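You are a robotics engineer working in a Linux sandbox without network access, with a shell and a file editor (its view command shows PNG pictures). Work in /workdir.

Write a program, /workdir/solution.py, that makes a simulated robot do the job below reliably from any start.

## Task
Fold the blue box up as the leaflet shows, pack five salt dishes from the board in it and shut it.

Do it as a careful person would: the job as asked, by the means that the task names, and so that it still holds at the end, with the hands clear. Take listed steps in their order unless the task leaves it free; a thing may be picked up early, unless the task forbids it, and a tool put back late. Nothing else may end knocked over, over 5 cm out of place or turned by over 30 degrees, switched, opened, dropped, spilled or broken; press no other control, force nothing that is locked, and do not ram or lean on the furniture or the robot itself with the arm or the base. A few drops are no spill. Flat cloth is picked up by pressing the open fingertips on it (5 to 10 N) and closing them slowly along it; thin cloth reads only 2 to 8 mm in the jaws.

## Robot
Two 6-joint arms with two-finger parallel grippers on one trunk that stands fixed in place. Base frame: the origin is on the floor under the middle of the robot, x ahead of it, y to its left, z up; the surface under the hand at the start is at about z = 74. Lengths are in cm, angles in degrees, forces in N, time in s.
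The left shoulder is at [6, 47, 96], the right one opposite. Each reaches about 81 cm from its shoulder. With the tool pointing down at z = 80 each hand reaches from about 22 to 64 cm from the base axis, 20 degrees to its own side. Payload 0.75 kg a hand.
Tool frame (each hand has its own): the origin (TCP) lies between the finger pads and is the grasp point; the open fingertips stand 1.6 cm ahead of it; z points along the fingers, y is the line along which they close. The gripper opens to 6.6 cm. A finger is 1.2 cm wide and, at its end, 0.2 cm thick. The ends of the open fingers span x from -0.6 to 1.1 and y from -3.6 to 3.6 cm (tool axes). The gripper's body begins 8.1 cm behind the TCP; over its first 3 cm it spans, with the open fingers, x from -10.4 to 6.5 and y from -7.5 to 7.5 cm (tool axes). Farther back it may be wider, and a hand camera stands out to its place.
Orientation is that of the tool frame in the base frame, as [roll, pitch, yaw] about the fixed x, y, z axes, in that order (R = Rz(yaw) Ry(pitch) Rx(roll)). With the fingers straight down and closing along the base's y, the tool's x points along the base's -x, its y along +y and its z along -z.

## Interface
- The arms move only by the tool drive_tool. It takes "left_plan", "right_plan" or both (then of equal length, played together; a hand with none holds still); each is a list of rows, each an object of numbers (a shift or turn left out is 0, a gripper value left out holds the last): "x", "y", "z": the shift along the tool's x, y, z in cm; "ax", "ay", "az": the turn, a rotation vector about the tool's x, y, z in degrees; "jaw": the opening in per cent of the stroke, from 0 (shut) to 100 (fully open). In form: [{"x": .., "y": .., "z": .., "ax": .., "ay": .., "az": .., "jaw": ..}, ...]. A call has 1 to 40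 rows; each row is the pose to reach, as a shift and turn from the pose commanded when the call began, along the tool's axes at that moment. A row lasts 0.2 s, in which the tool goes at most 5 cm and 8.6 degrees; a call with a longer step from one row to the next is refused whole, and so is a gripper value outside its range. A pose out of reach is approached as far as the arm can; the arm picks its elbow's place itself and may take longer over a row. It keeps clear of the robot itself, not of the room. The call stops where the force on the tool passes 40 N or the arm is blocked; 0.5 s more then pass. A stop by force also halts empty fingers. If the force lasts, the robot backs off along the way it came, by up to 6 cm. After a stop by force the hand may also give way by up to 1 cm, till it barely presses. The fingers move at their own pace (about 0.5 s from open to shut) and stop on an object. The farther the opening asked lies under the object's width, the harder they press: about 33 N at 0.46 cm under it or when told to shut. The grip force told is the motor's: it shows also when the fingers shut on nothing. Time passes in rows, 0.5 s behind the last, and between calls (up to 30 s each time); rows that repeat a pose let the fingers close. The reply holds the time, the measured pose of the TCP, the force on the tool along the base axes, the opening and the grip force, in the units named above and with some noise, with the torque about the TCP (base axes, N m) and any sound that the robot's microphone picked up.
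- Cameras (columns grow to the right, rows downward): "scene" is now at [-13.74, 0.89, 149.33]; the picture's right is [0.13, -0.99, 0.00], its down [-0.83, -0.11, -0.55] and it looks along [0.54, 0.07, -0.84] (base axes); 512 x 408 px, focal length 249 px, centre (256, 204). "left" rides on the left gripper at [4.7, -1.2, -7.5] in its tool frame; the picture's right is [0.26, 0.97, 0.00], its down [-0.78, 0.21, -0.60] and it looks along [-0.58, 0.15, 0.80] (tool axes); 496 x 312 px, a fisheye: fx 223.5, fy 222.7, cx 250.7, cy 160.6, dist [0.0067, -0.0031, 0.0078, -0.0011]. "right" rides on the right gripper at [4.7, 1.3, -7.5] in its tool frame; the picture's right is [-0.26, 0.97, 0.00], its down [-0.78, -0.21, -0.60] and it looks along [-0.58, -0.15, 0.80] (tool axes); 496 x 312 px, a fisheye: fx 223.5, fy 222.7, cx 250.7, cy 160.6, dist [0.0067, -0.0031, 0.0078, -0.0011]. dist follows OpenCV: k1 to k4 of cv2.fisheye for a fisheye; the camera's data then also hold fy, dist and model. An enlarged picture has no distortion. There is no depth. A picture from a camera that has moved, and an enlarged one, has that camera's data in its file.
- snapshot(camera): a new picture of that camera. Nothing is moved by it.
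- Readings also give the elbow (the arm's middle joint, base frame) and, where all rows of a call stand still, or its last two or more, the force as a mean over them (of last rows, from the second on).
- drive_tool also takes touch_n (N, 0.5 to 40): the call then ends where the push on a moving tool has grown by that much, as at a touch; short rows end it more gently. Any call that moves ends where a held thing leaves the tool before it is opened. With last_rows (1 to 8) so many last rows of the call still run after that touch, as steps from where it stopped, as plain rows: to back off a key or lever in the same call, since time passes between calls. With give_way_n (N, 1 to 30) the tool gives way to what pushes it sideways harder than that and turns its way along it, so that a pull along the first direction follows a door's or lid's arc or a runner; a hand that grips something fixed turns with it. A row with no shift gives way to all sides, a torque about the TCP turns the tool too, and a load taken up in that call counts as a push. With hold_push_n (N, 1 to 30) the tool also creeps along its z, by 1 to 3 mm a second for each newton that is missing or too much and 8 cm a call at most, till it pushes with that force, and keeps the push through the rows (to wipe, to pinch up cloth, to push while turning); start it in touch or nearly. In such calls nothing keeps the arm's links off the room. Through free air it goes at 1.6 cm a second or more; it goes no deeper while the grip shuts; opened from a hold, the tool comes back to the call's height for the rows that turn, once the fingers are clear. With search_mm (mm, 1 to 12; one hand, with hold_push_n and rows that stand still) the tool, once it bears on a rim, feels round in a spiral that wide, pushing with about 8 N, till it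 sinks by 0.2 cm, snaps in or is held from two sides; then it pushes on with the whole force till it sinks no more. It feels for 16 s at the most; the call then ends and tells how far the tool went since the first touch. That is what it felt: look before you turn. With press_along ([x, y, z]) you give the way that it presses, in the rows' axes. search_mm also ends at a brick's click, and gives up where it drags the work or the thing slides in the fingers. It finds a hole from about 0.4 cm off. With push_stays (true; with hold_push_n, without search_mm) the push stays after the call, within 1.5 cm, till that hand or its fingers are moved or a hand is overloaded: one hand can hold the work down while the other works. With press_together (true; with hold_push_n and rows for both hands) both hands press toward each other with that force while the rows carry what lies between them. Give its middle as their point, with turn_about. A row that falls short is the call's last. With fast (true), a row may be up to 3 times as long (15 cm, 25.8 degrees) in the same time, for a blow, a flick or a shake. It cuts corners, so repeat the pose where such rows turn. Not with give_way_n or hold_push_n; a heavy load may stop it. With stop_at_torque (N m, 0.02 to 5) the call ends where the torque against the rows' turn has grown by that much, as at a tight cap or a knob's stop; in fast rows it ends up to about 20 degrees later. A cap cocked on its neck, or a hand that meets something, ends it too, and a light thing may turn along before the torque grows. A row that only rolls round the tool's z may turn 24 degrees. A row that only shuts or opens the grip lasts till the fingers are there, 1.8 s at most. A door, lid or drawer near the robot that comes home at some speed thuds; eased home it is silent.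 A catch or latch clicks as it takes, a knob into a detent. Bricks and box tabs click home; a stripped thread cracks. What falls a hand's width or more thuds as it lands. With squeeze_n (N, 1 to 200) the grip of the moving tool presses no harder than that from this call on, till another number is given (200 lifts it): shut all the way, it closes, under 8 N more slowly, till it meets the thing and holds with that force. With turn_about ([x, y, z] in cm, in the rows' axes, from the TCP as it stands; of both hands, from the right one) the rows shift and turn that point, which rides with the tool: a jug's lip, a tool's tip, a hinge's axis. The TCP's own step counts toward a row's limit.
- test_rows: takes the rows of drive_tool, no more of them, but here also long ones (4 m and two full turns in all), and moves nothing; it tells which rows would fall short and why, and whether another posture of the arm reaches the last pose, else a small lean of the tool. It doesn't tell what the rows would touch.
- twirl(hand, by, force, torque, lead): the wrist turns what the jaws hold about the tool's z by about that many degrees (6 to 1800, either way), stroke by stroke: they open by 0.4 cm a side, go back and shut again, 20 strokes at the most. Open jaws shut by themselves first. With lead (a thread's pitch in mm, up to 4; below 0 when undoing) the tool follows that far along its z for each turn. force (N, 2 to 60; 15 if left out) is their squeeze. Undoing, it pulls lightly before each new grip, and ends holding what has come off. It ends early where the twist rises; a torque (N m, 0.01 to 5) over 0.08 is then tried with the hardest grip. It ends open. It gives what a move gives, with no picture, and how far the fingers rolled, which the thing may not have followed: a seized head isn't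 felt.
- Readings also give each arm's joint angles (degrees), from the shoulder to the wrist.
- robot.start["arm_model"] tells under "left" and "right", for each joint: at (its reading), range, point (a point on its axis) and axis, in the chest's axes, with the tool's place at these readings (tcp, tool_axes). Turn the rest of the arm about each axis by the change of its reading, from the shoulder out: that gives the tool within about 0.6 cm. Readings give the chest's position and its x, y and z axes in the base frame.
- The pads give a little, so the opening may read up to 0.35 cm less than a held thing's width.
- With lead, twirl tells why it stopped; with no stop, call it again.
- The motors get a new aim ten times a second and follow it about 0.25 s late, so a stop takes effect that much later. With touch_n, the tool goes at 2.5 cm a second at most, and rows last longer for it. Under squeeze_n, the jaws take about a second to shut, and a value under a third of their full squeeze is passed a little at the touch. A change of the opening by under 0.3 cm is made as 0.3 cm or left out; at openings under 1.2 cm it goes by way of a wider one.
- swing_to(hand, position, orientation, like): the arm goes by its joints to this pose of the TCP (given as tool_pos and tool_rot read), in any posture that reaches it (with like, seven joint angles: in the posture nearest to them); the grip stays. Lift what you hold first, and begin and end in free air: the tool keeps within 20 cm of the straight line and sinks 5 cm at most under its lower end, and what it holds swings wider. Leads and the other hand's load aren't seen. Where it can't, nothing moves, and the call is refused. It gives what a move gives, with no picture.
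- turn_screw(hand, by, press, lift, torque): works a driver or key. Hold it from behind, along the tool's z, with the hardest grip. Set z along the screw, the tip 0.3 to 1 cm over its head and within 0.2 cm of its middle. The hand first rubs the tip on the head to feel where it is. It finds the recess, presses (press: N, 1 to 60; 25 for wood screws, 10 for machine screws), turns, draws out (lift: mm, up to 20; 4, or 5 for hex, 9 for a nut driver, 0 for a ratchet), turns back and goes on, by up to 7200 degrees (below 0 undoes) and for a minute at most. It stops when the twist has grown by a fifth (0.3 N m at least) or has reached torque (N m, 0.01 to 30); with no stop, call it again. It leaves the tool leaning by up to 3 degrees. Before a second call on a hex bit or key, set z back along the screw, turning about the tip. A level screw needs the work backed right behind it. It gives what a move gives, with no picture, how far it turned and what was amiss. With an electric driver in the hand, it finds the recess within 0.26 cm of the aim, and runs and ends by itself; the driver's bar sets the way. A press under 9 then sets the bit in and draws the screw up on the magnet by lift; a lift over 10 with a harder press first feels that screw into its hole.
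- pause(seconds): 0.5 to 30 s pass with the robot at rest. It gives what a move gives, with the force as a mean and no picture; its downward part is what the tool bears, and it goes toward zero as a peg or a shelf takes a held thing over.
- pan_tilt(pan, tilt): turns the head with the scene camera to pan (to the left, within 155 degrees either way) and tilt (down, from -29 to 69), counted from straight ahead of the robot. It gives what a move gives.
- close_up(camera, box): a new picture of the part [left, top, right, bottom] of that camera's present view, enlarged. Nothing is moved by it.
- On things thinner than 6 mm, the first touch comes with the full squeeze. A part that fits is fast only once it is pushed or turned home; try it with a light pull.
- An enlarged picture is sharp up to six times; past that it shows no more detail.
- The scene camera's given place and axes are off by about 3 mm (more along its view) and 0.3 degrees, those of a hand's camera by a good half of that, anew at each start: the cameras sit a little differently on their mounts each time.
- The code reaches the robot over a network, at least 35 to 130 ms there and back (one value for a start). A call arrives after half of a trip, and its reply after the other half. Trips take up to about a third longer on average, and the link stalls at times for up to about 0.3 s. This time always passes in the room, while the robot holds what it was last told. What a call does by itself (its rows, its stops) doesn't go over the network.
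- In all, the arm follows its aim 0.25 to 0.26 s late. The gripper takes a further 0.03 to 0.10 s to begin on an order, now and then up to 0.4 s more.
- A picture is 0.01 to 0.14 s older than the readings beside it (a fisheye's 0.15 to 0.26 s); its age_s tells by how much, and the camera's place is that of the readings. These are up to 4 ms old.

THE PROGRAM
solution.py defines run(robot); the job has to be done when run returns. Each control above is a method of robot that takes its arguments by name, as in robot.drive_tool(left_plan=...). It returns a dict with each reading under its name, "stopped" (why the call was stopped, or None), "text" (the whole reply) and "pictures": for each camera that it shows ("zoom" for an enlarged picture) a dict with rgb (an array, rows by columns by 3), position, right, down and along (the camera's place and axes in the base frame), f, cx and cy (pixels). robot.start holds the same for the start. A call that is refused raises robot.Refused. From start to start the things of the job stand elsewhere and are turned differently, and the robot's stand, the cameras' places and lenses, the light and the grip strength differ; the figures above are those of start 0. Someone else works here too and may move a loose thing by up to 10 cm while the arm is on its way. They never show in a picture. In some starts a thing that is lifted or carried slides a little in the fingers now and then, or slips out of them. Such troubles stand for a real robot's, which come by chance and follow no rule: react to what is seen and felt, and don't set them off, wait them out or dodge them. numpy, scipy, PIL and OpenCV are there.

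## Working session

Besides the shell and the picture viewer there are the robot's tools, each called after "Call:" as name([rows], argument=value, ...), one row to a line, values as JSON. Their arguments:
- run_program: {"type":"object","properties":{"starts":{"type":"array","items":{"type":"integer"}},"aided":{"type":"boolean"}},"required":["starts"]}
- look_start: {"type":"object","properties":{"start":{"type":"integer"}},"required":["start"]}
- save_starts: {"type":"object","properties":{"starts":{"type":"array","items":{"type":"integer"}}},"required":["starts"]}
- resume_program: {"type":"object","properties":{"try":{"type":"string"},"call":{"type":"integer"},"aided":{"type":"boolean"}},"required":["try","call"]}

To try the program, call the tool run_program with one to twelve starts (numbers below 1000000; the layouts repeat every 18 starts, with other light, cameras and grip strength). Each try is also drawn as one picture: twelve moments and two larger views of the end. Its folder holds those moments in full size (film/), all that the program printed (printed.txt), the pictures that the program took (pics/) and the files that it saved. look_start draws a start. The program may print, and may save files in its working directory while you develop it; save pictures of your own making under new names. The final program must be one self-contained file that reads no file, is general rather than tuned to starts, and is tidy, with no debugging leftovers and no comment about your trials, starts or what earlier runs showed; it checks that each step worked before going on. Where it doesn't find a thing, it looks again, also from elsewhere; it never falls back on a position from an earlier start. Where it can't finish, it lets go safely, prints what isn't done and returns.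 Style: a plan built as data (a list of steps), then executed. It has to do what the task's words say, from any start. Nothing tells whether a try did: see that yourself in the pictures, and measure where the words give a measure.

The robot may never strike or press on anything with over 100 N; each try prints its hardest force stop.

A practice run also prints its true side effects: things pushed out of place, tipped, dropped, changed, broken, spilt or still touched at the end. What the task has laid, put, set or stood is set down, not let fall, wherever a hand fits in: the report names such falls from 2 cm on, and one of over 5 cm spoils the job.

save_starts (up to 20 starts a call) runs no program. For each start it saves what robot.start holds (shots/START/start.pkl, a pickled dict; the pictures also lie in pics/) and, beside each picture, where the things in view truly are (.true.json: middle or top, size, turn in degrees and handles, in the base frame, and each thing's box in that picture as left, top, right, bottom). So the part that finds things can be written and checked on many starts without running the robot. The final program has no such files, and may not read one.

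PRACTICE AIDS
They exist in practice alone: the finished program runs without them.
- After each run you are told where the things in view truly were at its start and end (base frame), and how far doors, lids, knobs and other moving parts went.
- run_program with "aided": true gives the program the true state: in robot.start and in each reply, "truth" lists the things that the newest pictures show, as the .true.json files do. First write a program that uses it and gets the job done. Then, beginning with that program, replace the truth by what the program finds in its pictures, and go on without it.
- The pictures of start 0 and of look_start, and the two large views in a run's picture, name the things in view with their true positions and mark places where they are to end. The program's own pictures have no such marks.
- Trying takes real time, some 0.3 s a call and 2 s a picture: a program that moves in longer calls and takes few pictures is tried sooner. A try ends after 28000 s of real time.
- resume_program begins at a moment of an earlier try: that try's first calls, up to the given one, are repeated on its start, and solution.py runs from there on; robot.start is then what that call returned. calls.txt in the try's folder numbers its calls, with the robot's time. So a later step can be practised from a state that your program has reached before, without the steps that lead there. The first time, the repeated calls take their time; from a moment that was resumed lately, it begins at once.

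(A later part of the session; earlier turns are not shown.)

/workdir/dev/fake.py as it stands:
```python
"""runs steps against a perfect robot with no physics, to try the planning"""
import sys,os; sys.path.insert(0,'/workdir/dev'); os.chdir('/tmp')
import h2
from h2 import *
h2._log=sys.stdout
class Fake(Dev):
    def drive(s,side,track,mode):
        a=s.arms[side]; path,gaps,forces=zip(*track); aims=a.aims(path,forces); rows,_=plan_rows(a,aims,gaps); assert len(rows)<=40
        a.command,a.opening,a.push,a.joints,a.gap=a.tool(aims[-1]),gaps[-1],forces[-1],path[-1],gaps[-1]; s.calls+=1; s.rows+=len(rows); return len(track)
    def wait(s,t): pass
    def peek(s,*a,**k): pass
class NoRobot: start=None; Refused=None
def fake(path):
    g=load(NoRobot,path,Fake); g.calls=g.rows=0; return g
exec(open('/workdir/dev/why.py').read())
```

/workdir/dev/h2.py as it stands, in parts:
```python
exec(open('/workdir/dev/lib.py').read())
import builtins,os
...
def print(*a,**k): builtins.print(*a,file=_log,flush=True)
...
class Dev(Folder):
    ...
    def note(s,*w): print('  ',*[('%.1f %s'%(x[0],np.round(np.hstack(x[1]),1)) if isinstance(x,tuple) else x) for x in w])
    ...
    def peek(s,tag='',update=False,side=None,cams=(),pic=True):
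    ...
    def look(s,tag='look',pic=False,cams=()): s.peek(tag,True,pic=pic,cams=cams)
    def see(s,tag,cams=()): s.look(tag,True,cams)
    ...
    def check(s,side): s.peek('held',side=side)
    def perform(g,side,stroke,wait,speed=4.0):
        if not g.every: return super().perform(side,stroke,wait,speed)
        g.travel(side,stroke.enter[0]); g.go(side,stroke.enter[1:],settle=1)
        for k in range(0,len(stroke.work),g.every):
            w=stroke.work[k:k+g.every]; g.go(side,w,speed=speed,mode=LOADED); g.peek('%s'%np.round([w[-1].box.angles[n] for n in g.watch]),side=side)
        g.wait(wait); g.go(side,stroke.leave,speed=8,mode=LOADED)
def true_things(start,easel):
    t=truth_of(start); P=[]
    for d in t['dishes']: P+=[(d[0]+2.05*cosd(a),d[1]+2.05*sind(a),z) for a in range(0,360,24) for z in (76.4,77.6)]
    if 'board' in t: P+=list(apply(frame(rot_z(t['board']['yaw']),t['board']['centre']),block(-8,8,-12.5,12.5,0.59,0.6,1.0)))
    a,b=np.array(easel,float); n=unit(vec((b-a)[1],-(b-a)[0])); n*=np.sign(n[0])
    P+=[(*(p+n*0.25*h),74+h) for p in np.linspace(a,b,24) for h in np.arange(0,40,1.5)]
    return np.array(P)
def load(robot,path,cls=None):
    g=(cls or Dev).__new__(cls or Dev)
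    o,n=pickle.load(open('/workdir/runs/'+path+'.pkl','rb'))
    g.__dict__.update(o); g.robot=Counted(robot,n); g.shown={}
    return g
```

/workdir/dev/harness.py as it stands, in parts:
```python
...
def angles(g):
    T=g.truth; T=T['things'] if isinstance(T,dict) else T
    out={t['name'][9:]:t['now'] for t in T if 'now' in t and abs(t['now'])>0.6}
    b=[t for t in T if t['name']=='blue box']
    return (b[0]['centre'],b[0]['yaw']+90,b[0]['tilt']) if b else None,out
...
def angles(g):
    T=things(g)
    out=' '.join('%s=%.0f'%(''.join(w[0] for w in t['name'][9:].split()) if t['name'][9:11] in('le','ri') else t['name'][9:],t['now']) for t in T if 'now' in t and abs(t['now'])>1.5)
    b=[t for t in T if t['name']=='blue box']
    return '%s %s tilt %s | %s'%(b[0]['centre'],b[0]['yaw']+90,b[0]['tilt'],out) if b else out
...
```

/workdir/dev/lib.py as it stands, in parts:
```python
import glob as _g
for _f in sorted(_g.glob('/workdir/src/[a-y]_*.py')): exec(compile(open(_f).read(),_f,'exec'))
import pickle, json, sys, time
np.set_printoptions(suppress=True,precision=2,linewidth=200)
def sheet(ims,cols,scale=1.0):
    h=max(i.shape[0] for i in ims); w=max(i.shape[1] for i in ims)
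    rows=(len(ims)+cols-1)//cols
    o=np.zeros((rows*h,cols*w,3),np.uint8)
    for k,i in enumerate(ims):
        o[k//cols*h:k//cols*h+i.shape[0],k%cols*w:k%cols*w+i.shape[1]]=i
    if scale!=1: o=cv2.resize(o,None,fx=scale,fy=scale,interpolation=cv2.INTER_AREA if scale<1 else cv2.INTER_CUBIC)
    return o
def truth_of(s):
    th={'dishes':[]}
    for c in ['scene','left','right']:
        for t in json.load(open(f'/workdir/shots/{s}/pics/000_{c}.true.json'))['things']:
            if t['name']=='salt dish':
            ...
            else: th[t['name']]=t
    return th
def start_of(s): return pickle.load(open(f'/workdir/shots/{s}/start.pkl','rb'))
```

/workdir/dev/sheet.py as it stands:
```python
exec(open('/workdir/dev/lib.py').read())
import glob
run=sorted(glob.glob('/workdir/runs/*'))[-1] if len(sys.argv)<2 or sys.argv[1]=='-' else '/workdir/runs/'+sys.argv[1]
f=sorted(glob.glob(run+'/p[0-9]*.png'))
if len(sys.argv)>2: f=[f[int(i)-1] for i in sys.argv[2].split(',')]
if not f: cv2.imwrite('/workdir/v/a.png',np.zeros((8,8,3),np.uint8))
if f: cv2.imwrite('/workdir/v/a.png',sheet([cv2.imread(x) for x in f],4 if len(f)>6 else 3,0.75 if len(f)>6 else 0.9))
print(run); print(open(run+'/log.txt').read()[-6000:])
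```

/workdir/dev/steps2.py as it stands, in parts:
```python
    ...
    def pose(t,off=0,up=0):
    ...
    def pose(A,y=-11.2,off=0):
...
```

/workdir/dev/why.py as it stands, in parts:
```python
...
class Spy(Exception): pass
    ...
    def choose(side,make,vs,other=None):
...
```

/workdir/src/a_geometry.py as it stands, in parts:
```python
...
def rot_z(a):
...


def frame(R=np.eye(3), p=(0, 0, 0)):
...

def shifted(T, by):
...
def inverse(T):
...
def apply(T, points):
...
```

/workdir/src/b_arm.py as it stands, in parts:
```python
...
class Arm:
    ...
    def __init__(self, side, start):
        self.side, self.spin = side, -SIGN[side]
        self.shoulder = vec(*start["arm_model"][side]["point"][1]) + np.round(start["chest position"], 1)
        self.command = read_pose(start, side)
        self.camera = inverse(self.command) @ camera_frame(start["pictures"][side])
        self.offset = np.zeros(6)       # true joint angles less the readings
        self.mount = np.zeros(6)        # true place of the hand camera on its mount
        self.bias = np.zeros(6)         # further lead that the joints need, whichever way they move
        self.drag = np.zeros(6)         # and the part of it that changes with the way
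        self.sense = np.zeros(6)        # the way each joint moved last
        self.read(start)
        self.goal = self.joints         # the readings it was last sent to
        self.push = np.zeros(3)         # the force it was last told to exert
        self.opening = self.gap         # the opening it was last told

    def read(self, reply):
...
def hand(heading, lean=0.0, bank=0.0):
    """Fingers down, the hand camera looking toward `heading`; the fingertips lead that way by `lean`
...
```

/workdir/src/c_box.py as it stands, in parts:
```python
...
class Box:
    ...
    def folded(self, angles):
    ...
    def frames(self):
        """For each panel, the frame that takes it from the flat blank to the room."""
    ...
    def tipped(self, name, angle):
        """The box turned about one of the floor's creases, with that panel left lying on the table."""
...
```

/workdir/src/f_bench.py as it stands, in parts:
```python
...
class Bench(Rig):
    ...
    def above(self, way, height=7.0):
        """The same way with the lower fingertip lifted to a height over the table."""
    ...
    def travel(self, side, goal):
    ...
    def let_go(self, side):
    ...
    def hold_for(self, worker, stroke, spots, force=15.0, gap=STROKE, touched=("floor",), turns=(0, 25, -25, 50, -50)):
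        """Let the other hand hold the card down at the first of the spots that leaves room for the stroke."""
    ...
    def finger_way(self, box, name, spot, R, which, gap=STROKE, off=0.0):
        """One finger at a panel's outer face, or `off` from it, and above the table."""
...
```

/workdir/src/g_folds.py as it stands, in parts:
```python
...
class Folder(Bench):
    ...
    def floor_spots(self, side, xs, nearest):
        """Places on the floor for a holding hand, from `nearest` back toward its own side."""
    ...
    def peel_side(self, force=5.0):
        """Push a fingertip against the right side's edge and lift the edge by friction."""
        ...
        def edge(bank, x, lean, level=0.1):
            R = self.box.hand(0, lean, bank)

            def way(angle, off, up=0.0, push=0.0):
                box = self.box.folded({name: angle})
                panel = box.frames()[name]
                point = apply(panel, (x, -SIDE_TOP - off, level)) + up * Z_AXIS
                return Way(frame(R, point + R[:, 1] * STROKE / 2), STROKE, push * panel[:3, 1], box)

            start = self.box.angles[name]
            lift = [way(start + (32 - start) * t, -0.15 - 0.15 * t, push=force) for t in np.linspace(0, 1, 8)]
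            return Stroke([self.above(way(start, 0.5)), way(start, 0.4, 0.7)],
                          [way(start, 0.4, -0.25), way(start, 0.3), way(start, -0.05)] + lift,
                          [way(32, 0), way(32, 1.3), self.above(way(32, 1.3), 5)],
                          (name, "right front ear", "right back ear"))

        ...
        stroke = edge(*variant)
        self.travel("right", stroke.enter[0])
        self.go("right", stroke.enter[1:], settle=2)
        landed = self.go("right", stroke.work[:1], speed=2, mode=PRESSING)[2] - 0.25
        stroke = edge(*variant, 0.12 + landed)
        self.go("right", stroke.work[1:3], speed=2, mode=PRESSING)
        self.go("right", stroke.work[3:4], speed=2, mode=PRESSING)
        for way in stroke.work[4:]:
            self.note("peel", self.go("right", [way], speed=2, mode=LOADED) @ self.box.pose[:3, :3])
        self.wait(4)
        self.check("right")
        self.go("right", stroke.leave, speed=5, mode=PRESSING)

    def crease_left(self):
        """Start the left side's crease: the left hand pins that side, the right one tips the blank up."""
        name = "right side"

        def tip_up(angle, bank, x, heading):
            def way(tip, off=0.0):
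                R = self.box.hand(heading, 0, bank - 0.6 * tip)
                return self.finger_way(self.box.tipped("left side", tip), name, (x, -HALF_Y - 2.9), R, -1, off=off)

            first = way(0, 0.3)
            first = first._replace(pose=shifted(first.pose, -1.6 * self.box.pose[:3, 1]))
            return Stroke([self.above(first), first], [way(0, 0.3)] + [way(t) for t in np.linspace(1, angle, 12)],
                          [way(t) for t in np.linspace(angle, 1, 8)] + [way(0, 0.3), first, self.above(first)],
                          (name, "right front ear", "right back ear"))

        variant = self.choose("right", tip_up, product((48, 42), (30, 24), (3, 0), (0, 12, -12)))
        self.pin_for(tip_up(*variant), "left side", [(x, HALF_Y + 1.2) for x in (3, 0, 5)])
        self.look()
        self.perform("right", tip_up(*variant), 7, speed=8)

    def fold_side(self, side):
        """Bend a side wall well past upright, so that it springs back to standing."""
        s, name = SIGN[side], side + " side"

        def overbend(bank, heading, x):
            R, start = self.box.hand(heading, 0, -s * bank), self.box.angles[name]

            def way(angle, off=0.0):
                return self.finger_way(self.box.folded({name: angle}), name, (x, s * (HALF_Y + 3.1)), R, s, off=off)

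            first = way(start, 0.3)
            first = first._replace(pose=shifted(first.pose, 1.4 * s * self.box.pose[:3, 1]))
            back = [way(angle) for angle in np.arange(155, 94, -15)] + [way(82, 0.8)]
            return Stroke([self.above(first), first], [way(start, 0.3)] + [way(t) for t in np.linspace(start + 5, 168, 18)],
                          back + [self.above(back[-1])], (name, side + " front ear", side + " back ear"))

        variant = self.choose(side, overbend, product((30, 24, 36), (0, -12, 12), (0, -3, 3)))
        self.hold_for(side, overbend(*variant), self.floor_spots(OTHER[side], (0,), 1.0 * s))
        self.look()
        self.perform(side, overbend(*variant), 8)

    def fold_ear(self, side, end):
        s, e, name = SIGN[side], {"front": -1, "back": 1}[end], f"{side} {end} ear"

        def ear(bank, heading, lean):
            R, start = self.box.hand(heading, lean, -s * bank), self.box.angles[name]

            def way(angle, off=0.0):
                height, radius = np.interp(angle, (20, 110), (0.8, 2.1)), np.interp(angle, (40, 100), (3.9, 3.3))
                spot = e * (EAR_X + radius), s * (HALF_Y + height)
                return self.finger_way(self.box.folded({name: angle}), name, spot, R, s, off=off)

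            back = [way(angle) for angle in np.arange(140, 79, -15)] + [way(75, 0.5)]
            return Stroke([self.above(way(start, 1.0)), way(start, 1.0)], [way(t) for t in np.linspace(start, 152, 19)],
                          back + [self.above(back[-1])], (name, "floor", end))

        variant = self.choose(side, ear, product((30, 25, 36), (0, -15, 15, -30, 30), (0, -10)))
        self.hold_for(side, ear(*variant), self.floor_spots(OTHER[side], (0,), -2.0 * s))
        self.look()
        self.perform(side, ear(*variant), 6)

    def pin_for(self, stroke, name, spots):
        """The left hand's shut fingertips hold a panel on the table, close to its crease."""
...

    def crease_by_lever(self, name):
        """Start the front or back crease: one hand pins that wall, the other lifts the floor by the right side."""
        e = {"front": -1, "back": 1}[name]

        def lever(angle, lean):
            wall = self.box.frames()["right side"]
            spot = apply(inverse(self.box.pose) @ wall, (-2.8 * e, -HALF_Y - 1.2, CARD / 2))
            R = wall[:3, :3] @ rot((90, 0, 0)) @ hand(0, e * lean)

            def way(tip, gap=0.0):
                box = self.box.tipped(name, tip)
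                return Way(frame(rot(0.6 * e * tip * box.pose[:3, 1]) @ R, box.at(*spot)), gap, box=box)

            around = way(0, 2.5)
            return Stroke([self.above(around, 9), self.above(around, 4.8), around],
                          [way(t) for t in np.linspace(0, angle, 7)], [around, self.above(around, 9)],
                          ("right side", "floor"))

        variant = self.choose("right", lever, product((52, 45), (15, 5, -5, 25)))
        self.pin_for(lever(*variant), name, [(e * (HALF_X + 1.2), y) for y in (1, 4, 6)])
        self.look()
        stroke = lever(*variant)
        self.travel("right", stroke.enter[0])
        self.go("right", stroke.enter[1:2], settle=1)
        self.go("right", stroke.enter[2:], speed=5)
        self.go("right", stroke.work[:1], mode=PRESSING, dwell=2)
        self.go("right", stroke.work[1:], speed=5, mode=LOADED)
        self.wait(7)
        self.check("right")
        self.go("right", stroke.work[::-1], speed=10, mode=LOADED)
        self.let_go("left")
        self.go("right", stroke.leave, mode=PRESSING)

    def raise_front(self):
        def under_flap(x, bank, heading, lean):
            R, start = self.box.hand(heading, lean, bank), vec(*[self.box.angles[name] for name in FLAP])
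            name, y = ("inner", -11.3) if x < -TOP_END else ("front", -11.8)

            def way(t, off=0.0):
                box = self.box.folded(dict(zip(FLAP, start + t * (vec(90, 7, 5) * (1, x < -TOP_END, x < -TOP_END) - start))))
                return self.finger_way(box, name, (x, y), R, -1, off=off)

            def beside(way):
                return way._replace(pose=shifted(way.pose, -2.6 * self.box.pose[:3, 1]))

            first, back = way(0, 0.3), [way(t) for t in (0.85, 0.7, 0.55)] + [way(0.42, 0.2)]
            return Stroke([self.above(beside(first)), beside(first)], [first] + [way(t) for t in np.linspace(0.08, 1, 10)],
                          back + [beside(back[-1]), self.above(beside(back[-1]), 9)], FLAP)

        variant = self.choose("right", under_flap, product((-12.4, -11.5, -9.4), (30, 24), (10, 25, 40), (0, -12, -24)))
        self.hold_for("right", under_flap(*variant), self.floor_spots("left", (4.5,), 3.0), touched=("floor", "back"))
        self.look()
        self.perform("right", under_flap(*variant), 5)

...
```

View /workdir/v/a.png

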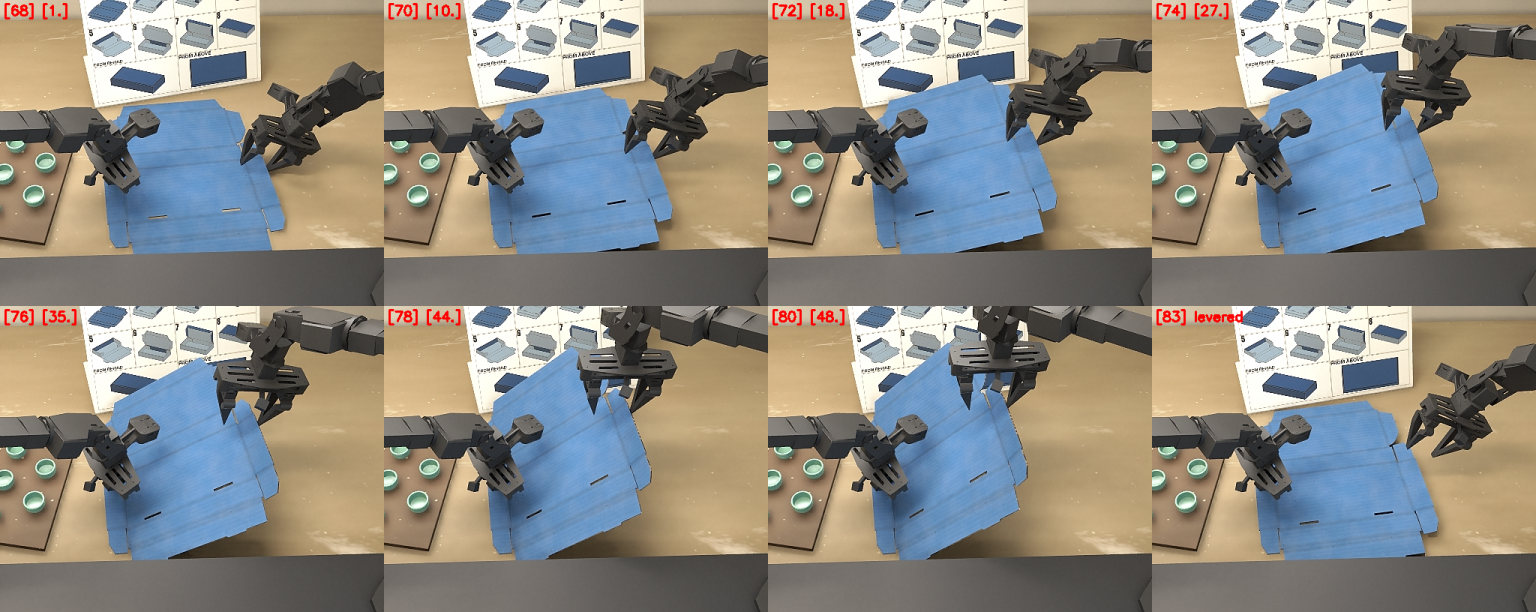

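```bash
cd /workdir; python3 - <<'EOF'
import re
p='src/g_folds.py'; s=open(p).read()
a=s.index("    def crease_left(self):"); b=s.index("    def fold_side(self, side):")
s=s[:a]+s[b:]
s=s.replace("start + (32 - start) * t, -0.15 - 0.15 * t, push=force) for t in np.linspace(0, 1, 8)]","start + (45 - start) * t, -0.15 - 0.15 * t, push=force) for t in np.linspace(0, 1, 10)]")
s=s.replace("[way(32, 0), way(32, 1.3), self.above(way(32, 1.3), 5)]","[way(45, 0), way(45, 1.3), self.above(way(45, 1.3), 5)]")
s=s.replace('''            self.note("peel", self.go("right", [way], speed=2, mode=LOADED) @ self.box.pose[:3, :3])''','''            self.go("right", [way], speed=2, mode=LOADED)''')
a=s.index("    def fold_side(self, side):"); b=s.index("    def fold_ear(")
s=s[:a]+'''    def fold_side(self, side, peak=170, wait=8):
        """Bend a side wall well past where it is to stand, since it springs back."""
        s, name = SIGN[side], side + " side"

        def overbend(bank, heading, x):
            R, start = self.box.hand(heading, 0, -s * bank), self.box.angles[name]

            def way(angle, off=0.0):
                return self.finger_way(self.box.folded({name: angle}), name, (x, s * (HALF_Y + 3.0)), R, s, off=off)

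            first = way(start, 0.4)
            first = first._replace(pose=shifted(first.pose, 1.5 * s * self.box.pose[:3, 1]))
            back = [way(angle) for angle in np.linspace(peak, 0.58 * peak, 6)[1:]] + [way(0.5 * peak, 0.8)]
            return Stroke([self.above(first), first],
                          [way(start, 0.3)] + [way(t) for t in np.linspace(start + 5, peak, int((peak - start) / 9))],
                          back + [self.above(back[-1])], (name, side + " front ear", side + " back ear"))

        variant = self.choose(side, overbend, product((30, 24, 36), (0, -12, 12), (0, -3, 3)))
        self.hold_for(side, overbend(*variant), self.floor_spots(OTHER[side], (0,), 1.0 * s))
        self.look()
        self.perform(side, overbend(*variant), wait)

'''+s[b:]
a=s.index("    def crease_by_lever("); b=s.index("    def raise_front(")
s=s[:a]+'''    def crease_by_lever(self, name):
        """Start a crease of the floor: the left hand pins the panel, the right one lifts the floor by the right side."""
        x, share, pins = {"left side": (2.5, 1.0, [(x, HALF_Y + 1.2) for x in (2, 0, 4)]),
                          "front": (2.8, 0.6, [(-HALF_X - 1.2, y) for y in (1, 4, 6)]),
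                          "back": (-2.8, 0.6, [(HALF_X + 1.2, y) for y in (1, 4, 6)])}[name]

        def lever(angle, lean):
            wall = self.box.frames()["right side"] @ frame(p=(x, -HALF_Y - 1.2, CARD / 2))
            grip = inverse(self.box.pose) @ wall @ frame(rot((90, 0, 0)) @ hand(0, -np.sign(x) * lean))

            def way(tip, gap=0.0):
                box = self.box.tipped(name, tip)
                R = (self.box.tipped(name, share * tip).pose @ grip)[:3, :3]
                return Way(frame(R, box.at(*grip[:3, 3])), gap, box=box)

            around = way(0, 2.5)
            over = around._replace(pose=around.pose @ frame(p=(0, 0, -3.8)))
            return Stroke([self.above(over, 9), over, around], [way(t) for t in np.linspace(0, angle, 9)],
                          [around, over, self.above(over, 9)], ("right side", "floor"))

        variant = self.choose("right", lever, product((50, 44), (15, 5, -5, 25) if share < 1 else (0, -12, 12)))
        self.pin_for(lever(*variant), name, pins)
        self.look()
        stroke = lever(*variant)
        self.travel("right", stroke.enter[0])
        self.go("right", stroke.enter[1:2], settle=1)
        self.go("right", stroke.enter[2:], speed=5)
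        self.go("right", stroke.work[:1], mode=PRESSING, dwell=2)
        self.go("right", stroke.work[1:], speed=6, mode=LOADED)
        self.wait(6)
        self.check("right")
        self.go("right", stroke.work[:3:-1], speed=10, mode=LOADED)
        self.let_go("left")
        self.go("right", stroke.work[3::-1], speed=8, mode=LOADED)
        self.go("right", stroke.leave, mode=PRESSING)

'''+s[b:]
open(p,'w').write(s)
EOF
cat > solution.py <<'EOF'
import sys; sys.path.insert(0,'/workdir/dev')
from h2 import *
def run(robot):
    g=load(robot,'007_start8/caln')
    g.peel_side(); g.see('peeled')
    g.fold_side('right',105,3); g.see('right')
    g.crease_by_lever('left side'); g.see('levered',('left',))
    g.fold_side('left'); g.see('left',('left',))
    g.fold_side('right'); g.see('right')
    for side in ('right','left'):
        for end in ('back','front'):
            g.fold_ear(side,end); g.see('ear',(side,))
EOF
cat > /tmp/a.py <<'EOF'
exec(open('/workdir/dev/fake.py').read()); g=fake('007_start8/caln')
def F(**k): g.box=g.box.folded({a.replace('_',' '):b for a,b in k.items()})
t=time.time(); g.peel_side(); F(right_side=20); g.fold_side('right',105,3); F(right_side=55); g.crease_by_lever('left side'); F(left_side=18)
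g.fold_side('left'); F(left_side=94,left_front_ear=-38,left_back_ear=-38); g.fold_side('right'); F(right_side=94,right_front_ear=-38,right_back_ear=-38)
for side in ('right','left'):
    for end in ('back','front'):
        g.fold_ear(side,end); F(**{f'{side}_{end}_ear':85})
print(time.time()-t,g.calls,g.rows)
EOF
python3 /tmp/a.py
```

```text
   right edge 1.5 [45  0  0]
   left holder 1.5 [ 0. -1.  0. 36.]
   right overbend 1.5 [30  0  0]
   right lever 1.5 [50  0]
   left pin 1.5 [ 2.  14.4  0.  12.   0. ]
   left overbend 1.5 [30  0  0]
   right holder 1.3 [ 0.  1. 25. 36.]
   right overbend 1.5 [30  0  0]
   left holder 1.2 [ 0. -1.  0. 36.]
   right ear 1.1 [30  0  0]
   left holder 1.3 [ 0.  2. 25. 36.]
   right ear 1.0 [30  0  0]
   left ear 1.1 [30  0  0]
   right holder 1.5 [  0.  -2. -25.  24.]
   left ear 1.0 [ 25   0 -10]
   right holder 1.1 [ 0. -5. 25. 24.]
1.7846875190734863 80 669
```

Call:
resume_program(try="007_start8", call=34, aided=true)

```text
start 8: the program ran to its end; ended at 320 s after 143 calls; force stops 2, the hardest at 40 N; side effects: gift box is still touched; picture: runs/050_start8/film.png
truly, at the start (base frame, cm): blue box middle [35.4, -13.8, 74.1], turned -86.0 degrees; salt dish middle [46.4, 22.6, 76.4], turned -100.0 degrees; blue box inside top [35.6, -13.8, 74.3], turned -86.0 degrees; salt dish middle [33.2, 17.3, 76.4], turned -100.0 degrees; salt dish middle [38.5, 24.0, 76.4], turned -100.0 degrees; salt dish middle [41.1, 15.8, 76.4], turned -100.0 degrees; salt dish middle [30.6, 25.5, 76.4], turned -100.0 degrees; board middle [37.8, 20.3, 74.6], turned -100.0 degrees; blue box left side middle [34.2, 1.3, 74.1], turned to 0.0 degrees (shut 90.0, open 0.0); blue box left back ear middle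 [42.3, 1.9, 74.1], turned to 0.0 degrees (shut 90.0, open 0.0); blue box left front ear middle [26.0, 0.6, 74.1], turned to 0.0 degrees (shut 90.0, open 0.0); blue box back wall middle [43.5, -13.1, 74.1], turned to -0.0 degrees (shut 90.0, open 0.0); blue box front wall middle [27.3, -14.4, 74.1], turned to -0.0 degrees (shut 90.0, open 0.0); blue box wall top middle [25.0, -14.6, 74.1], turned to -0.0 degrees (shut 90.0, open 0.0); blue box inner wall middle [22.8, -14.8, 74.1], turned to 0.0 degrees (shut 90.0, open 0.0); blue box left lid wing middle [50.3, 1.6, 74.1], turned to 0.0 degrees (shut 90.0, open 0.0)
truly, at the end (base frame, cm): blue box middle [35.8, -13.6, 74.1], turned -88.0 degrees; salt dish middle [46.4, 22.6, 76.4], turned -100.0 degrees; blue box inside top [35.9, -13.6, 74.3], turned -88.0 degrees; salt dish middle [33.2, 17.3, 76.4], turned -100.0 degrees; salt dish middle [38.5, 24.0, 76.4], turned -100.0 degrees; salt dish middle [41.1, 15.8, 76.4], turned -100.0 degrees; salt dish middle [30.6, 25.5, 76.4], turned -100.0 degrees; blue box back wall middle [43.9, -13.3, 74.1], turned to 0.0 degrees (shut 90.0, open 0.0); blue box front wall middle [27.6, -13.9, 74.1], turned to 0.0 degrees (shut 90.0, open 0.0); blue box left front ear middle [29.1, -3.0, 76.1], turned to 79.1 degrees (shut 90.0, open 0.0); blue box right front ear middle [30.4, -25.0, 76.6], turned to 92.2 degrees (shut 90.0, open 0.0); blue box right back ear middle [42.2, -24.8, 76.5], turned to 85.0 degrees (shut 90.0, open 0.0); blue box right side middle [36.2, -27.2, 76.1], turned to 77.5 degrees (shut 90.0, open 0.0); blue box wall top middle [25.3, -14.0, 74.2], turned to 0.0 degrees (shut 90.0, open 0.0); blue box inner wall middle [23.1, -14.1, 74.2], turned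 to -0.0 degrees (shut 90.0, open 0.0); blue box left side middle [35.3, -0.4, 76.1], turned to 88.8 degrees (shut 90.0, open 0.0)
truly, parts that move: blue box left side turns from 90 (shut) to 0 (open) degrees: 0 at the start, 0 to 148.8 on the way, 88.8 at the end; blue box left back ear turns from 90 (shut) to 0 (open) degrees: 0 at the start, -38.5 to 140 on the way, 80.2 at the end; blue box left front ear turns from 90 (shut) to 0 (open) degrees: 0 at the start, -38.6 to 135.1 on the way, 79.1 at the end; blue box back wall turns from 90 (shut) to 0 (open) degrees: -0 at the start, -0 to 11 on the way, 0 at the end; blue box front wall turns from 90 (shut) to 0 (open) degrees: -0 at the start, -0 to 0.7 on the way, 0 at the end; blue box wall top turns from 90 (shut) to 0 (open) degrees: -0 at the start, -0 to -0 on the way, 0 at the end; blue box inner wall turns from 90 (shut) to 0 (open) degrees: 0 at the start, 0 to 0 on the way, -0 at the end; blue box left lid wing turns from 90 (shut) to 0 (open) degrees: 0 at the start, 0 to 13.5 on the way, 1.3 at the end
```

```bash
cd /workdir; python3 dev/sheet.py - 2,4,5,6,8,10,11,12,14,16,17,18
```

```text
/workdir/runs/050_start8
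   right edge 1.5 [45  0  0]
   left holder 1.5 [ 0. -1.  0. 36.]
[39] look [35.3, -13.6] 4 tilt 0 | 
[57] held [35.3, -13.4] 5 tilt 0 | rs=40 tip [ -0.15 -13.21   5.05] F [ -1. -12.  -5.] gap 6.59
[59] peeled [35.3, -13.4] 5 tilt 0 | rs=18
   right overbend 1.5 [30  0  0]
[60] look [35.3, -13.4] 5 tilt 0 | 
[66] held [35.3, -13.4] 5 tilt 0 | rs=96 tip [ 0.17 -9.89  4.59] F [-10.  -9.   6.] gap 6.59
[68] right [35.3, -13.4] 5 tilt 0 | rs=52
   right lever 1.5 [50  0]
   left pin 1.5 [ 2.  14.4  0.  12.   0. ]
[74] look [35.3, -13.4] 5 tilt 0 | 
[82] held [34.9, -8.8] 4 tilt 49 | back=11 ls=46 lw=14 tip [ 2.53 -3.51 21.49] F [-11. -10.  -5.] gap 0.21
[88] levered [34.8, -13.4] 6 tilt 0 | ls=22 rs=52
   left overbend 1.5 [30  0  0]
   right holder 1.3 [ 0.  1. 25. 36.]
[93] look [35.0, -13.2] 5 tilt 0 | 
NOTE 97 stopped in row 18 (left hand): the force on the tool passed its limit at 40 N (the reading []
[101] held [35.2, -13.8] 4 tilt 0 | ls=149 lfe=-39 lbe=-38 tip [0.25 7.23 3.41] F [-6. 16. 11.] gap 6.59
[104] left [35.2, -13.8] 4 tilt 0 | ls=88 lfe=-19 lbe=-19
   right overbend 1.5 [30  0  0]
   left holder 1.4 [ 0. -1.  0. 36.]
[111] look [35.0, -13.8] 4 tilt 0 | 
NOTE 115 stopped in row 15 (right hand): the force on the tool passed its limit at 40 N (the readin []
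[119] held [35.0, -13.5] 5 tilt 0 | rs=159 rfe=-74 rbe=-74 tip [ 0.44 -7.4   2.79] F [-10. -10.  16.] gap 6.57
[121] right [35.0, -13.5] 5 tilt 0 | rs=94 rfe=-41 rbe=-42
   right ear 1.1 [30  0  0]
   left holder 1.5 [ 0.  2. 25. 36.]
[127] look [35.0, -13.4] 5 tilt 0 | 
[133] held [35.0, -13.4] 5 tilt 0 | rbe=146 tip [ 4.62 -6.23  4.09] F [11.  4. -4.] gap 6.57
[136] ear [35.0, -13.4] 5 tilt 0 | rs=85 rbe=85
   right ear 1.3 [30  0  0]
[137] look [35.0, -13.4] 5 tilt 0 | 
[143] held [35.0, -13.3] 5 tilt 0 | rs=92 rfe=157 tip [-3.73 -6.91  4.3 ] F [-7. -1.  5.] gap 6.59
[146] ear [35.0, -13.3] 5 tilt 0 | rs=78 rfe=92
   left ear 1.2 [30  0  0]
   right holder 1.2 [  0.  -2. -25.  12.]
[153] look [34.9, -13.2] 5 tilt 0 | 
[159] held [34.9, -13.2] 5 tilt 0 | ls=86 lbe=137 tip [4.29 6.75 4.33] F [ 11. -13.  -4.] gap 6.59
[162] ear [34.9, -13.2] 5 tilt 0 | lbe=80
   left ear 1.0 [ 30 -15 -10]
   right holder 1.4 [ 0. -2. 50. 36.]
[168] look [35.0, -13.3] 5 tilt 0 | 
[174] held [35.8, -13.6] 2 tilt 0 | ls=93 lfe=135 tip [-4.98  6.59  4.27] F [ 3. -8.  6.] gap 6.47
[177] ear [35.8, -13.6] 2 tilt 0 | ls=89 lfe=79
```

View /workdir/v/a.png

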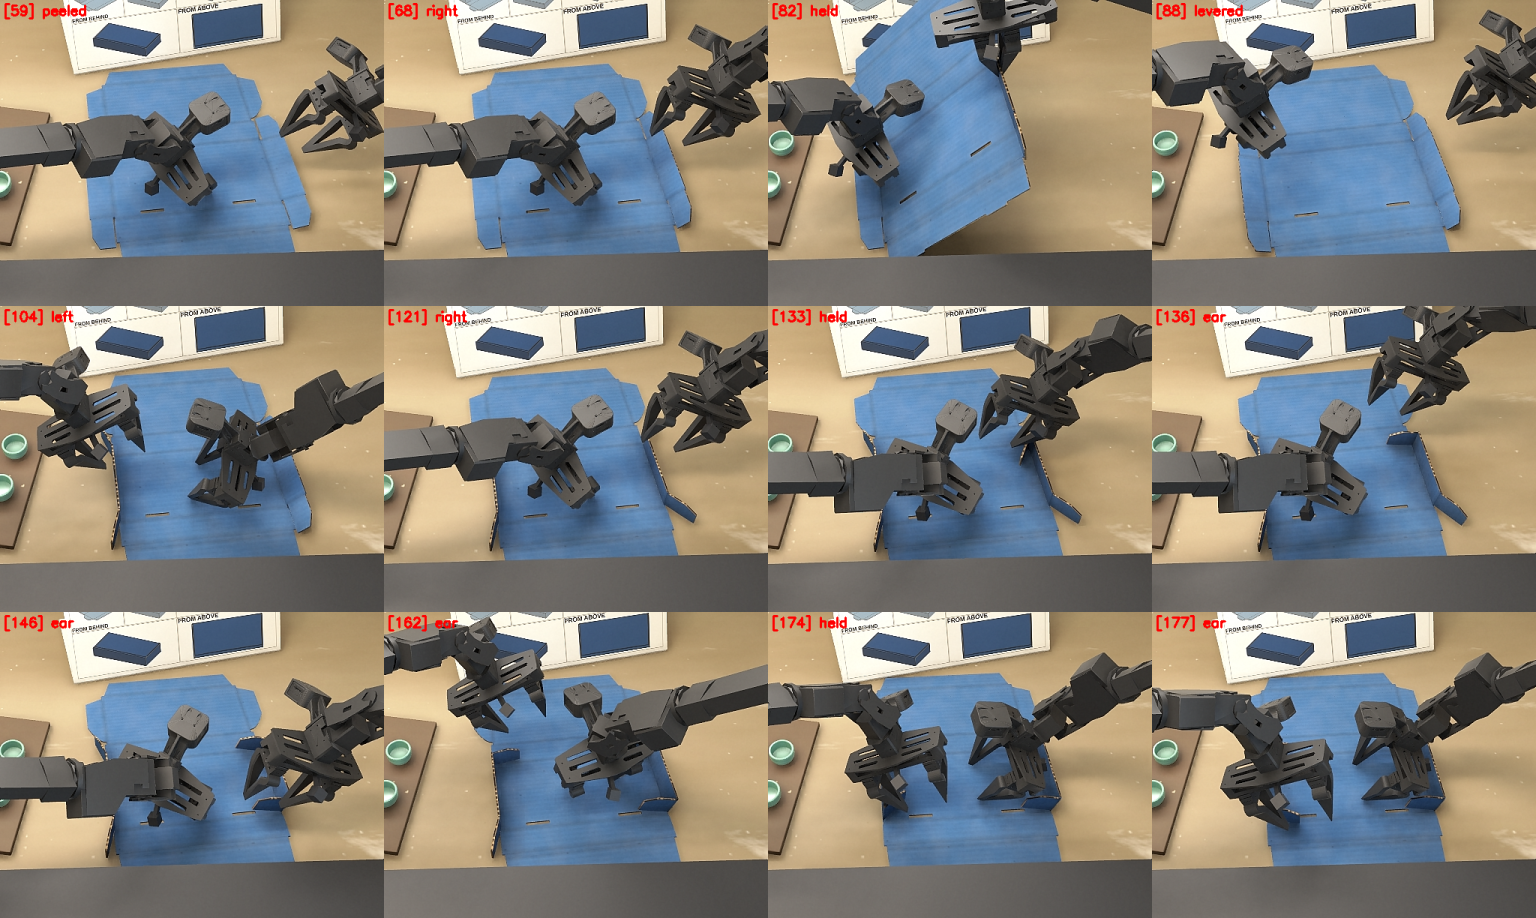

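```bash
cd /workdir; python3 - <<'EOF'
p='dev/h2.py'; s=open(p).read()
a=s.index("    def perform(g,"); b=s.index("def true_things")
s=s[:a]+'''    pics=True
    def perform(g,side,stroke,wait,speed=4.0):
        if not g.every: return super().perform(side,stroke,wait,speed)
        g.travel(side,stroke.enter[0]); g.go(side,stroke.enter[1:],settle=1)
        def part(ways,every):
            for k in range(0,len(ways),every):
                w=ways[k:k+every]; g.go(side,w,speed=speed,mode=LOADED); g.peek('%s'%np.round([w[-1].box.angles[n] for n in g.watch]),side=side,cams=g.extra)
        part(stroke.work,g.every); g.wait(wait)
        if g.every_out: part(stroke.leave,g.every_out)
        else: g.go(side,stroke.leave,speed=8,mode=LOADED)
    every_out=0; extra=()
'''+s[b:]
open(p,'w').write(s)
EOF
cat > solution.py <<'EOF'
import sys; sys.path.insert(0,'/workdir/dev')
from h2 import *
def run(robot):
    g=load(robot,'050_start8/c121'); g.every=3; g.every_out=1; g.watch=('right front ear',); g.mag=6; g.focus=(-3,-12,3)
    g.fold_ear('right','front'); g.see('ear')
EOF
```

```text
(no output)
```

Call:
resume_program(try="050_start8", call=121, aided=true)

```text
start 8: the program ran to its end; ended at 247 s after 39 calls; force stops 2, the hardest at 40 N; side effects: gift box is still touched; picture: runs/051_start8/film.png
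truly, at the start (base frame, cm): blue box middle [35.4, -13.8, 74.1], turned -86.0 degrees; salt dish middle [46.4, 22.6, 76.4], turned -100.0 degrees; blue box inside top [35.6, -13.8, 74.3], turned -86.0 degrees; salt dish middle [33.2, 17.3, 76.4], turned -100.0 degrees; salt dish middle [38.5, 24.0, 76.4], turned -100.0 degrees; salt dish middle [41.1, 15.8, 76.4], turned -100.0 degrees; salt dish middle [30.6, 25.5, 76.4], turned -100.0 degrees; board middle [37.8, 20.3, 74.6], turned -100.0 degrees; blue box left side middle [34.2, 1.3, 74.1], turned to 0.0 degrees (shut 90.0, open 0.0); blue box left back ear middle [42.3, 1.9, 74.1], turned to 0.0 degrees (shut 90.0, open 0.0); blue box left front ear middle [26.0, 0.6, 74.1], turned to 0.0 degrees (shut 90.0, open 0.0); blue box back wall middle [43.5, -13.1, 74.1], turned to -0.0 degrees (shut 90.0, open 0.0); blue box front wall middle [27.3, -14.4, 74.1], turned to -0.0 degrees (shut 90.0, open 0.0); blue box wall top middle [25.0, -14.6, 74.1], turned to -0.0 degrees (shut 90.0, open 0.0); blue box inner wall middle [22.8, -14.8, 74.1], turned to 0.0 degrees (shut 90.0, open 0.0); blue box left lid wing middle [50.3, 1.6, 74.1], turned to 0.0 degrees (shut 90.0, open 0.0)
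truly, at the end (base frame, cm): blue box middle [36.2, -12.2, 74.1], turned -78.0 degrees; salt dish middle [46.4, 22.6, 76.4], turned -100.0 degrees; blue box inside top [36.4, -12.1, 74.3], turned -78.0 degrees; salt dish middle [33.2, 17.3, 76.4], turned -100.0 degrees; salt dish middle [38.5, 24.0, 76.4], turned -100.0 degrees; salt dish middle [41.1, 15.8, 76.4], turned -100.0 degrees; salt dish middle [30.6, 25.5, 76.4], turned -100.0 degrees; blue box front wall middle [28.3, -13.9, 74.2], turned to 0.2 degrees (shut 90.0, open 0.0); blue box back wall middle [44.2, -10.5, 74.2], turned to 0.2 degrees (shut 90.0, open 0.0); blue box right front ear middle [31.4, -24.6, 76.0], turned to 52.3 degrees (shut 90.0, open 0.0); blue box wall top middle [26.0, -14.4, 74.2], turned to 0.0 degrees (shut 90.0, open 0.0); blue box left side middle [33.5, 0.7, 76.1], turned to 88.2 degrees (shut 90.0, open 0.0); blue box inner wall middle [23.9, -14.8, 74.2], turned to 0.0 degrees (shut 90.0, open 0.0); blue box right side middle [39.0, -25.0, 76.1], turned to 92.3 degrees (shut 90.0, open 0.0); blue box left front ear middle [25.4, -0.2, 76.1], turned to -18.6 degrees (shut 90.0, open 0.0); blue box left back ear middle [41.1, 3.1, 76.1], turned to -18.6 degrees (shut 90.0, open 0.0)
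truly, parts that move: blue box left side turns from 90 (shut) to 0 (open) degrees: 0 at the start, 0 to 148.8 on the way, 88.2 at the end; blue box left back ear turns from 90 (shut) to 0 (open) degrees: 0 at the start, -38.5 to 1 on the way, -18.6 at the end; blue box left front ear turns from 90 (shut) to 0 (open) degrees: 0 at the start, -38.6 to 0.3 on the way, -18.6 at the end; blue box back wall turns from 90 (shut) to 0 (open) degrees: -0 at the start, -0 to 11 on the way, 0.2 at the end; blue box front wall turns from 90 (shut) to 0 (open) degrees: -0 at the start, -0 to 0.7 on the way, 0.2 at the end; blue box wall top turns from 90 (shut) to 0 (open) degrees: -0 at the start, -0 to -0 on the way, 0 at the end; blue box inner wall turns from 90 (shut) to 0 (open) degrees: 0 at the start, 0 to 0 on the way, 0 at the end; blue box left lid wing turns from 90 (shut) to 0 (open) degrees: 0 at the start, 0 to 13.5 on the way, 1.4 at the end
```

```bash
cd /workdir; python3 dev/sheet.py - 3,4,5,6,7,8,10,13
```

```text
/workdir/runs/051_start8
   right ear 1.0 [30  0  0]
   left holder 1.0 [ 0.  2. 25. 36.]
[127] look [34.9, -13.3] 5 tilt 0 | ls=88 lfe=-19 rs=94 rfe=-41 rbe=-41
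[132] [-20.] [34.9, -13.2] 5 tilt 0 | lbe=-19 rfe=-24 tip [ -9.35 -12.05   2.73] F [ 13.   2. -11.] gap 6.59
[134] [12.] [34.9, -13.2] 5 tilt 0 | rfe=8 tip [-9.48 -9.75  2.41] F [-7. -8.  7.] gap 6.59
[136] [45.] [34.9, -13.2] 5 tilt 0 | rfe=42 tip [-8.79 -8.06  2.6 ] F [-9. -8.  6.] gap 6.59
[138] [77.] [34.9, -13.2] 5 tilt 0 | rfe=68 tip [-7.86 -7.18  2.99] F [-15. -11.   7.] gap 6.59
[140] [109.] [35.2, -13.0] 6 tilt 0 | rfe=78 tip [-7.1  -6.5   3.44] F [-16. -12.   5.] gap 6.59
[142] [141.] [35.9, -12.5] 10 tilt 0 | rfe=83 tip [-5.47 -5.82  3.59] F [-22. -14.  14.] gap 6.59
[144] [152.] [36.2, -12.2] 12 tilt 0 | rfe=88 tip [-4.66 -5.74  3.65] F [-23. -10.  12.] gap 6.57
[147] [140] [36.2, -12.2] 12 tilt 0 | rfe=78 tip [-4.98 -5.71  3.51] F [11.  7. -9.] gap 6.59
[149] [125] [36.2, -12.2] 12 tilt 0 | rfe=64 tip [-5.97 -5.91  3.59] F [12.  6. -9.] gap 6.59
[151] [110] [36.2, -12.2] 12 tilt 0 | rfe=54 tip [-6.78 -6.27  3.7 ] F [ 12.   6. -10.] gap 6.59
[153] [95] [36.2, -12.2] 12 tilt 0 |  tip [-7.32 -6.72  3.44] F [12.  6. -9.] gap 6.59
[155] [80] [36.2, -12.2] 12 tilt 0 |  tip [-7.65 -7.13  3.26] F [3. 3. 4.] gap 6.59
[157] [75] [36.2, -12.2] 12 tilt 0 |  tip [-8.2  -7.37  3.1 ] F [11.  6. -9.] gap 6.59
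[159] [75] [36.2, -12.2] 12 tilt 0 |  tip [-8.16 -7.2   8.72] F [ -2.  -0. -11.] gap 6.59
[160] ear [36.2, -12.2] 12 tilt 0 | 
```

View /workdir/v/a.png

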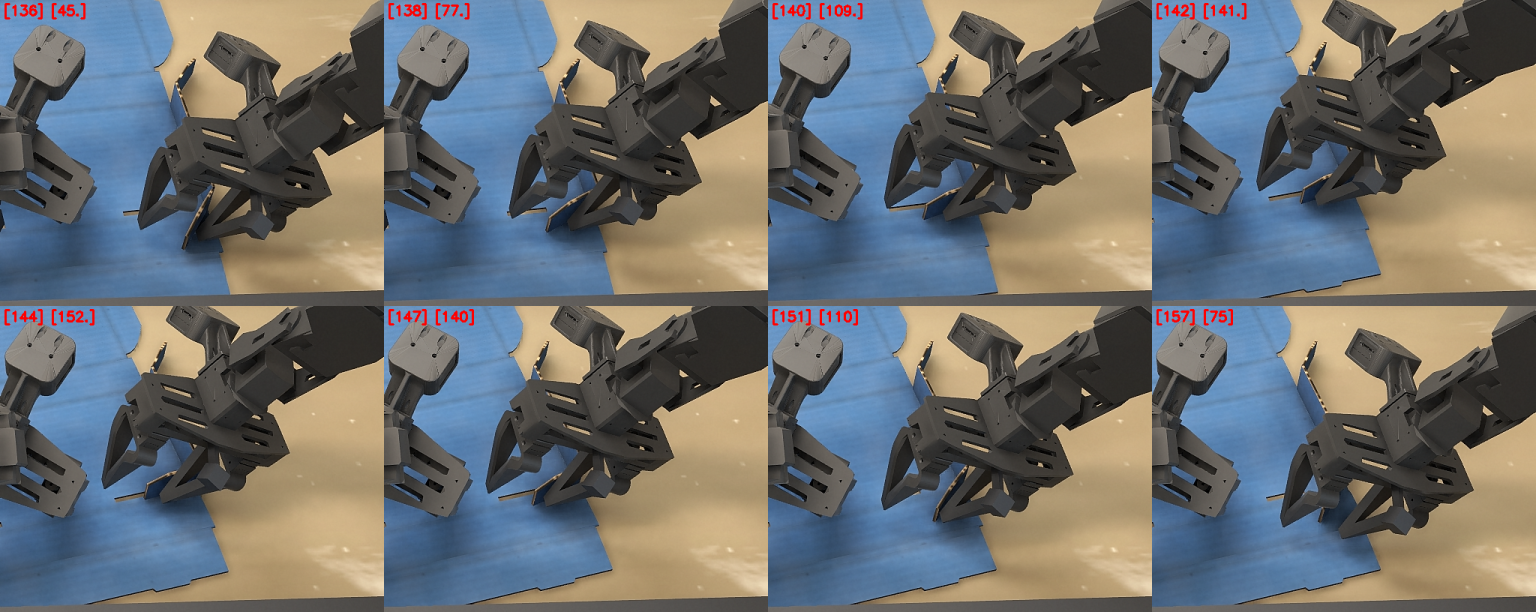

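```bash
cd /workdir; cat > /tmp/a.py <<'EOF'
exec(open('/workdir/dev/lib.py').read())
ims=[]
for s in range(18):
    t=truth_of(s); b=t['blue box']; B=Box(frame(rot_z(b['yaw']+90),(*b['centre'][:2],74)))
    st=start_of(s); sh={k:vec(*st['arm_model'][k]['point'][1])+st['chest position'] for k in SIDES}
    d=lambda k,*p: np.linalg.norm((B.at(*p,0)-sh[k])[:2])
    D=apply(inverse(B.pose),t['dishes']); bd=apply(inverse(B.pose)@frame(rot_z(t['board']['yaw']),t['board']['centre']),[(x,y,0) for x in(-12.5,12.5) for y in(-8,8)])
    print(s,np.round(b['centre'][:2]),round(b['yaw']+90),'L: lfe %.0f lbe %.0f mid %.0f | R: lfe %.0f lbe %.0f rfe %.0f rbe %.0f'%(d('left',-6,13),d('left',6,13),d('left',0,0),d('right',-6,13),d('right',6,13),d('right',-6,-13),d('right',6,-13)),'dishY %.0f'%D[:,1].min(),'sh',sh['left'].round())
    im=np.full((300,300,3),255,np.uint8); px=lambda P:np.round(np.c_[150-(P[:,1]+5)*3,290-P[:,0]*3.0-20]).astype(np.int32)
    for n,(_,_,_,o) in PANELS.items(): cv2.polylines(im,[px(apply(B.pose,np.c_[o,np.zeros(len(o))]))],True,(200,80,0))
    sz=t['board']['size']; cv2.polylines(im,[px(apply(frame(rot_z(t['board']['yaw']),t['board']['centre']),[(a*sz[0]/2,c*sz[1]/2,0) for a,c in((-1,-1),(-1,1),(1,1),(1,-1))]))],True,(0,60,120))
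    for p in px(np.array(t['dishes'])): cv2.circle(im,tuple(map(int,p)),6,(0,160,0))
    cv2.line(im,(0,int(270-17.5*3)),(300,int(270-17.5*3)),(150,150,150)); cv2.putText(im,str(s),(5,50),0,0.7,(0,0,255),2); ims.append(im[30:250])
cv2.imwrite('/workdir/v/a.png',sheet(ims,6,0.85))
EOF
python3 /tmp/a.py
```

```text
0 [ 29. -13.] -12 L: lfe 50 lbe 58 mid 64 | R: lfe 52 lbe 56 rfe 27 rbe 33 dishY 26 sh [ 6. 47. 96.]
1 [ 31. -18.] 9 L: lfe 55 lbe 58 mid 69 | R: lfe 45 lbe 52 rfe 26 rbe 37 dishY 24 sh [ 6. 47. 96.]
2 [ 36. -13.] 14 L: lfe 53 lbe 56 mid 67 | R: lfe 50 lbe 58 rfe 34 rbe 45 dishY 21 sh [ 6. 47. 96.]
3 [ 33. -28.] 19 L: lfe 66 lbe 67 mid 79 | R: lfe 34 lbe 44 rfe 26 rbe 38 dishY 21 sh [ 6. 47. 96.]Traceback (most recent call last):
  File "/tmp/a.py", line 7, in <module>
    D=apply(inverse(B.pose),t['dishes']); bd=apply(inverse(B.pose)@frame(rot_z(t['board']['yaw']),t['board']['centre']),[(x,y,0) for x in(-12.5,12.5) for y in(-8,8)])
                                                                               ~^^^^^^^^^
KeyError: 'board'
```

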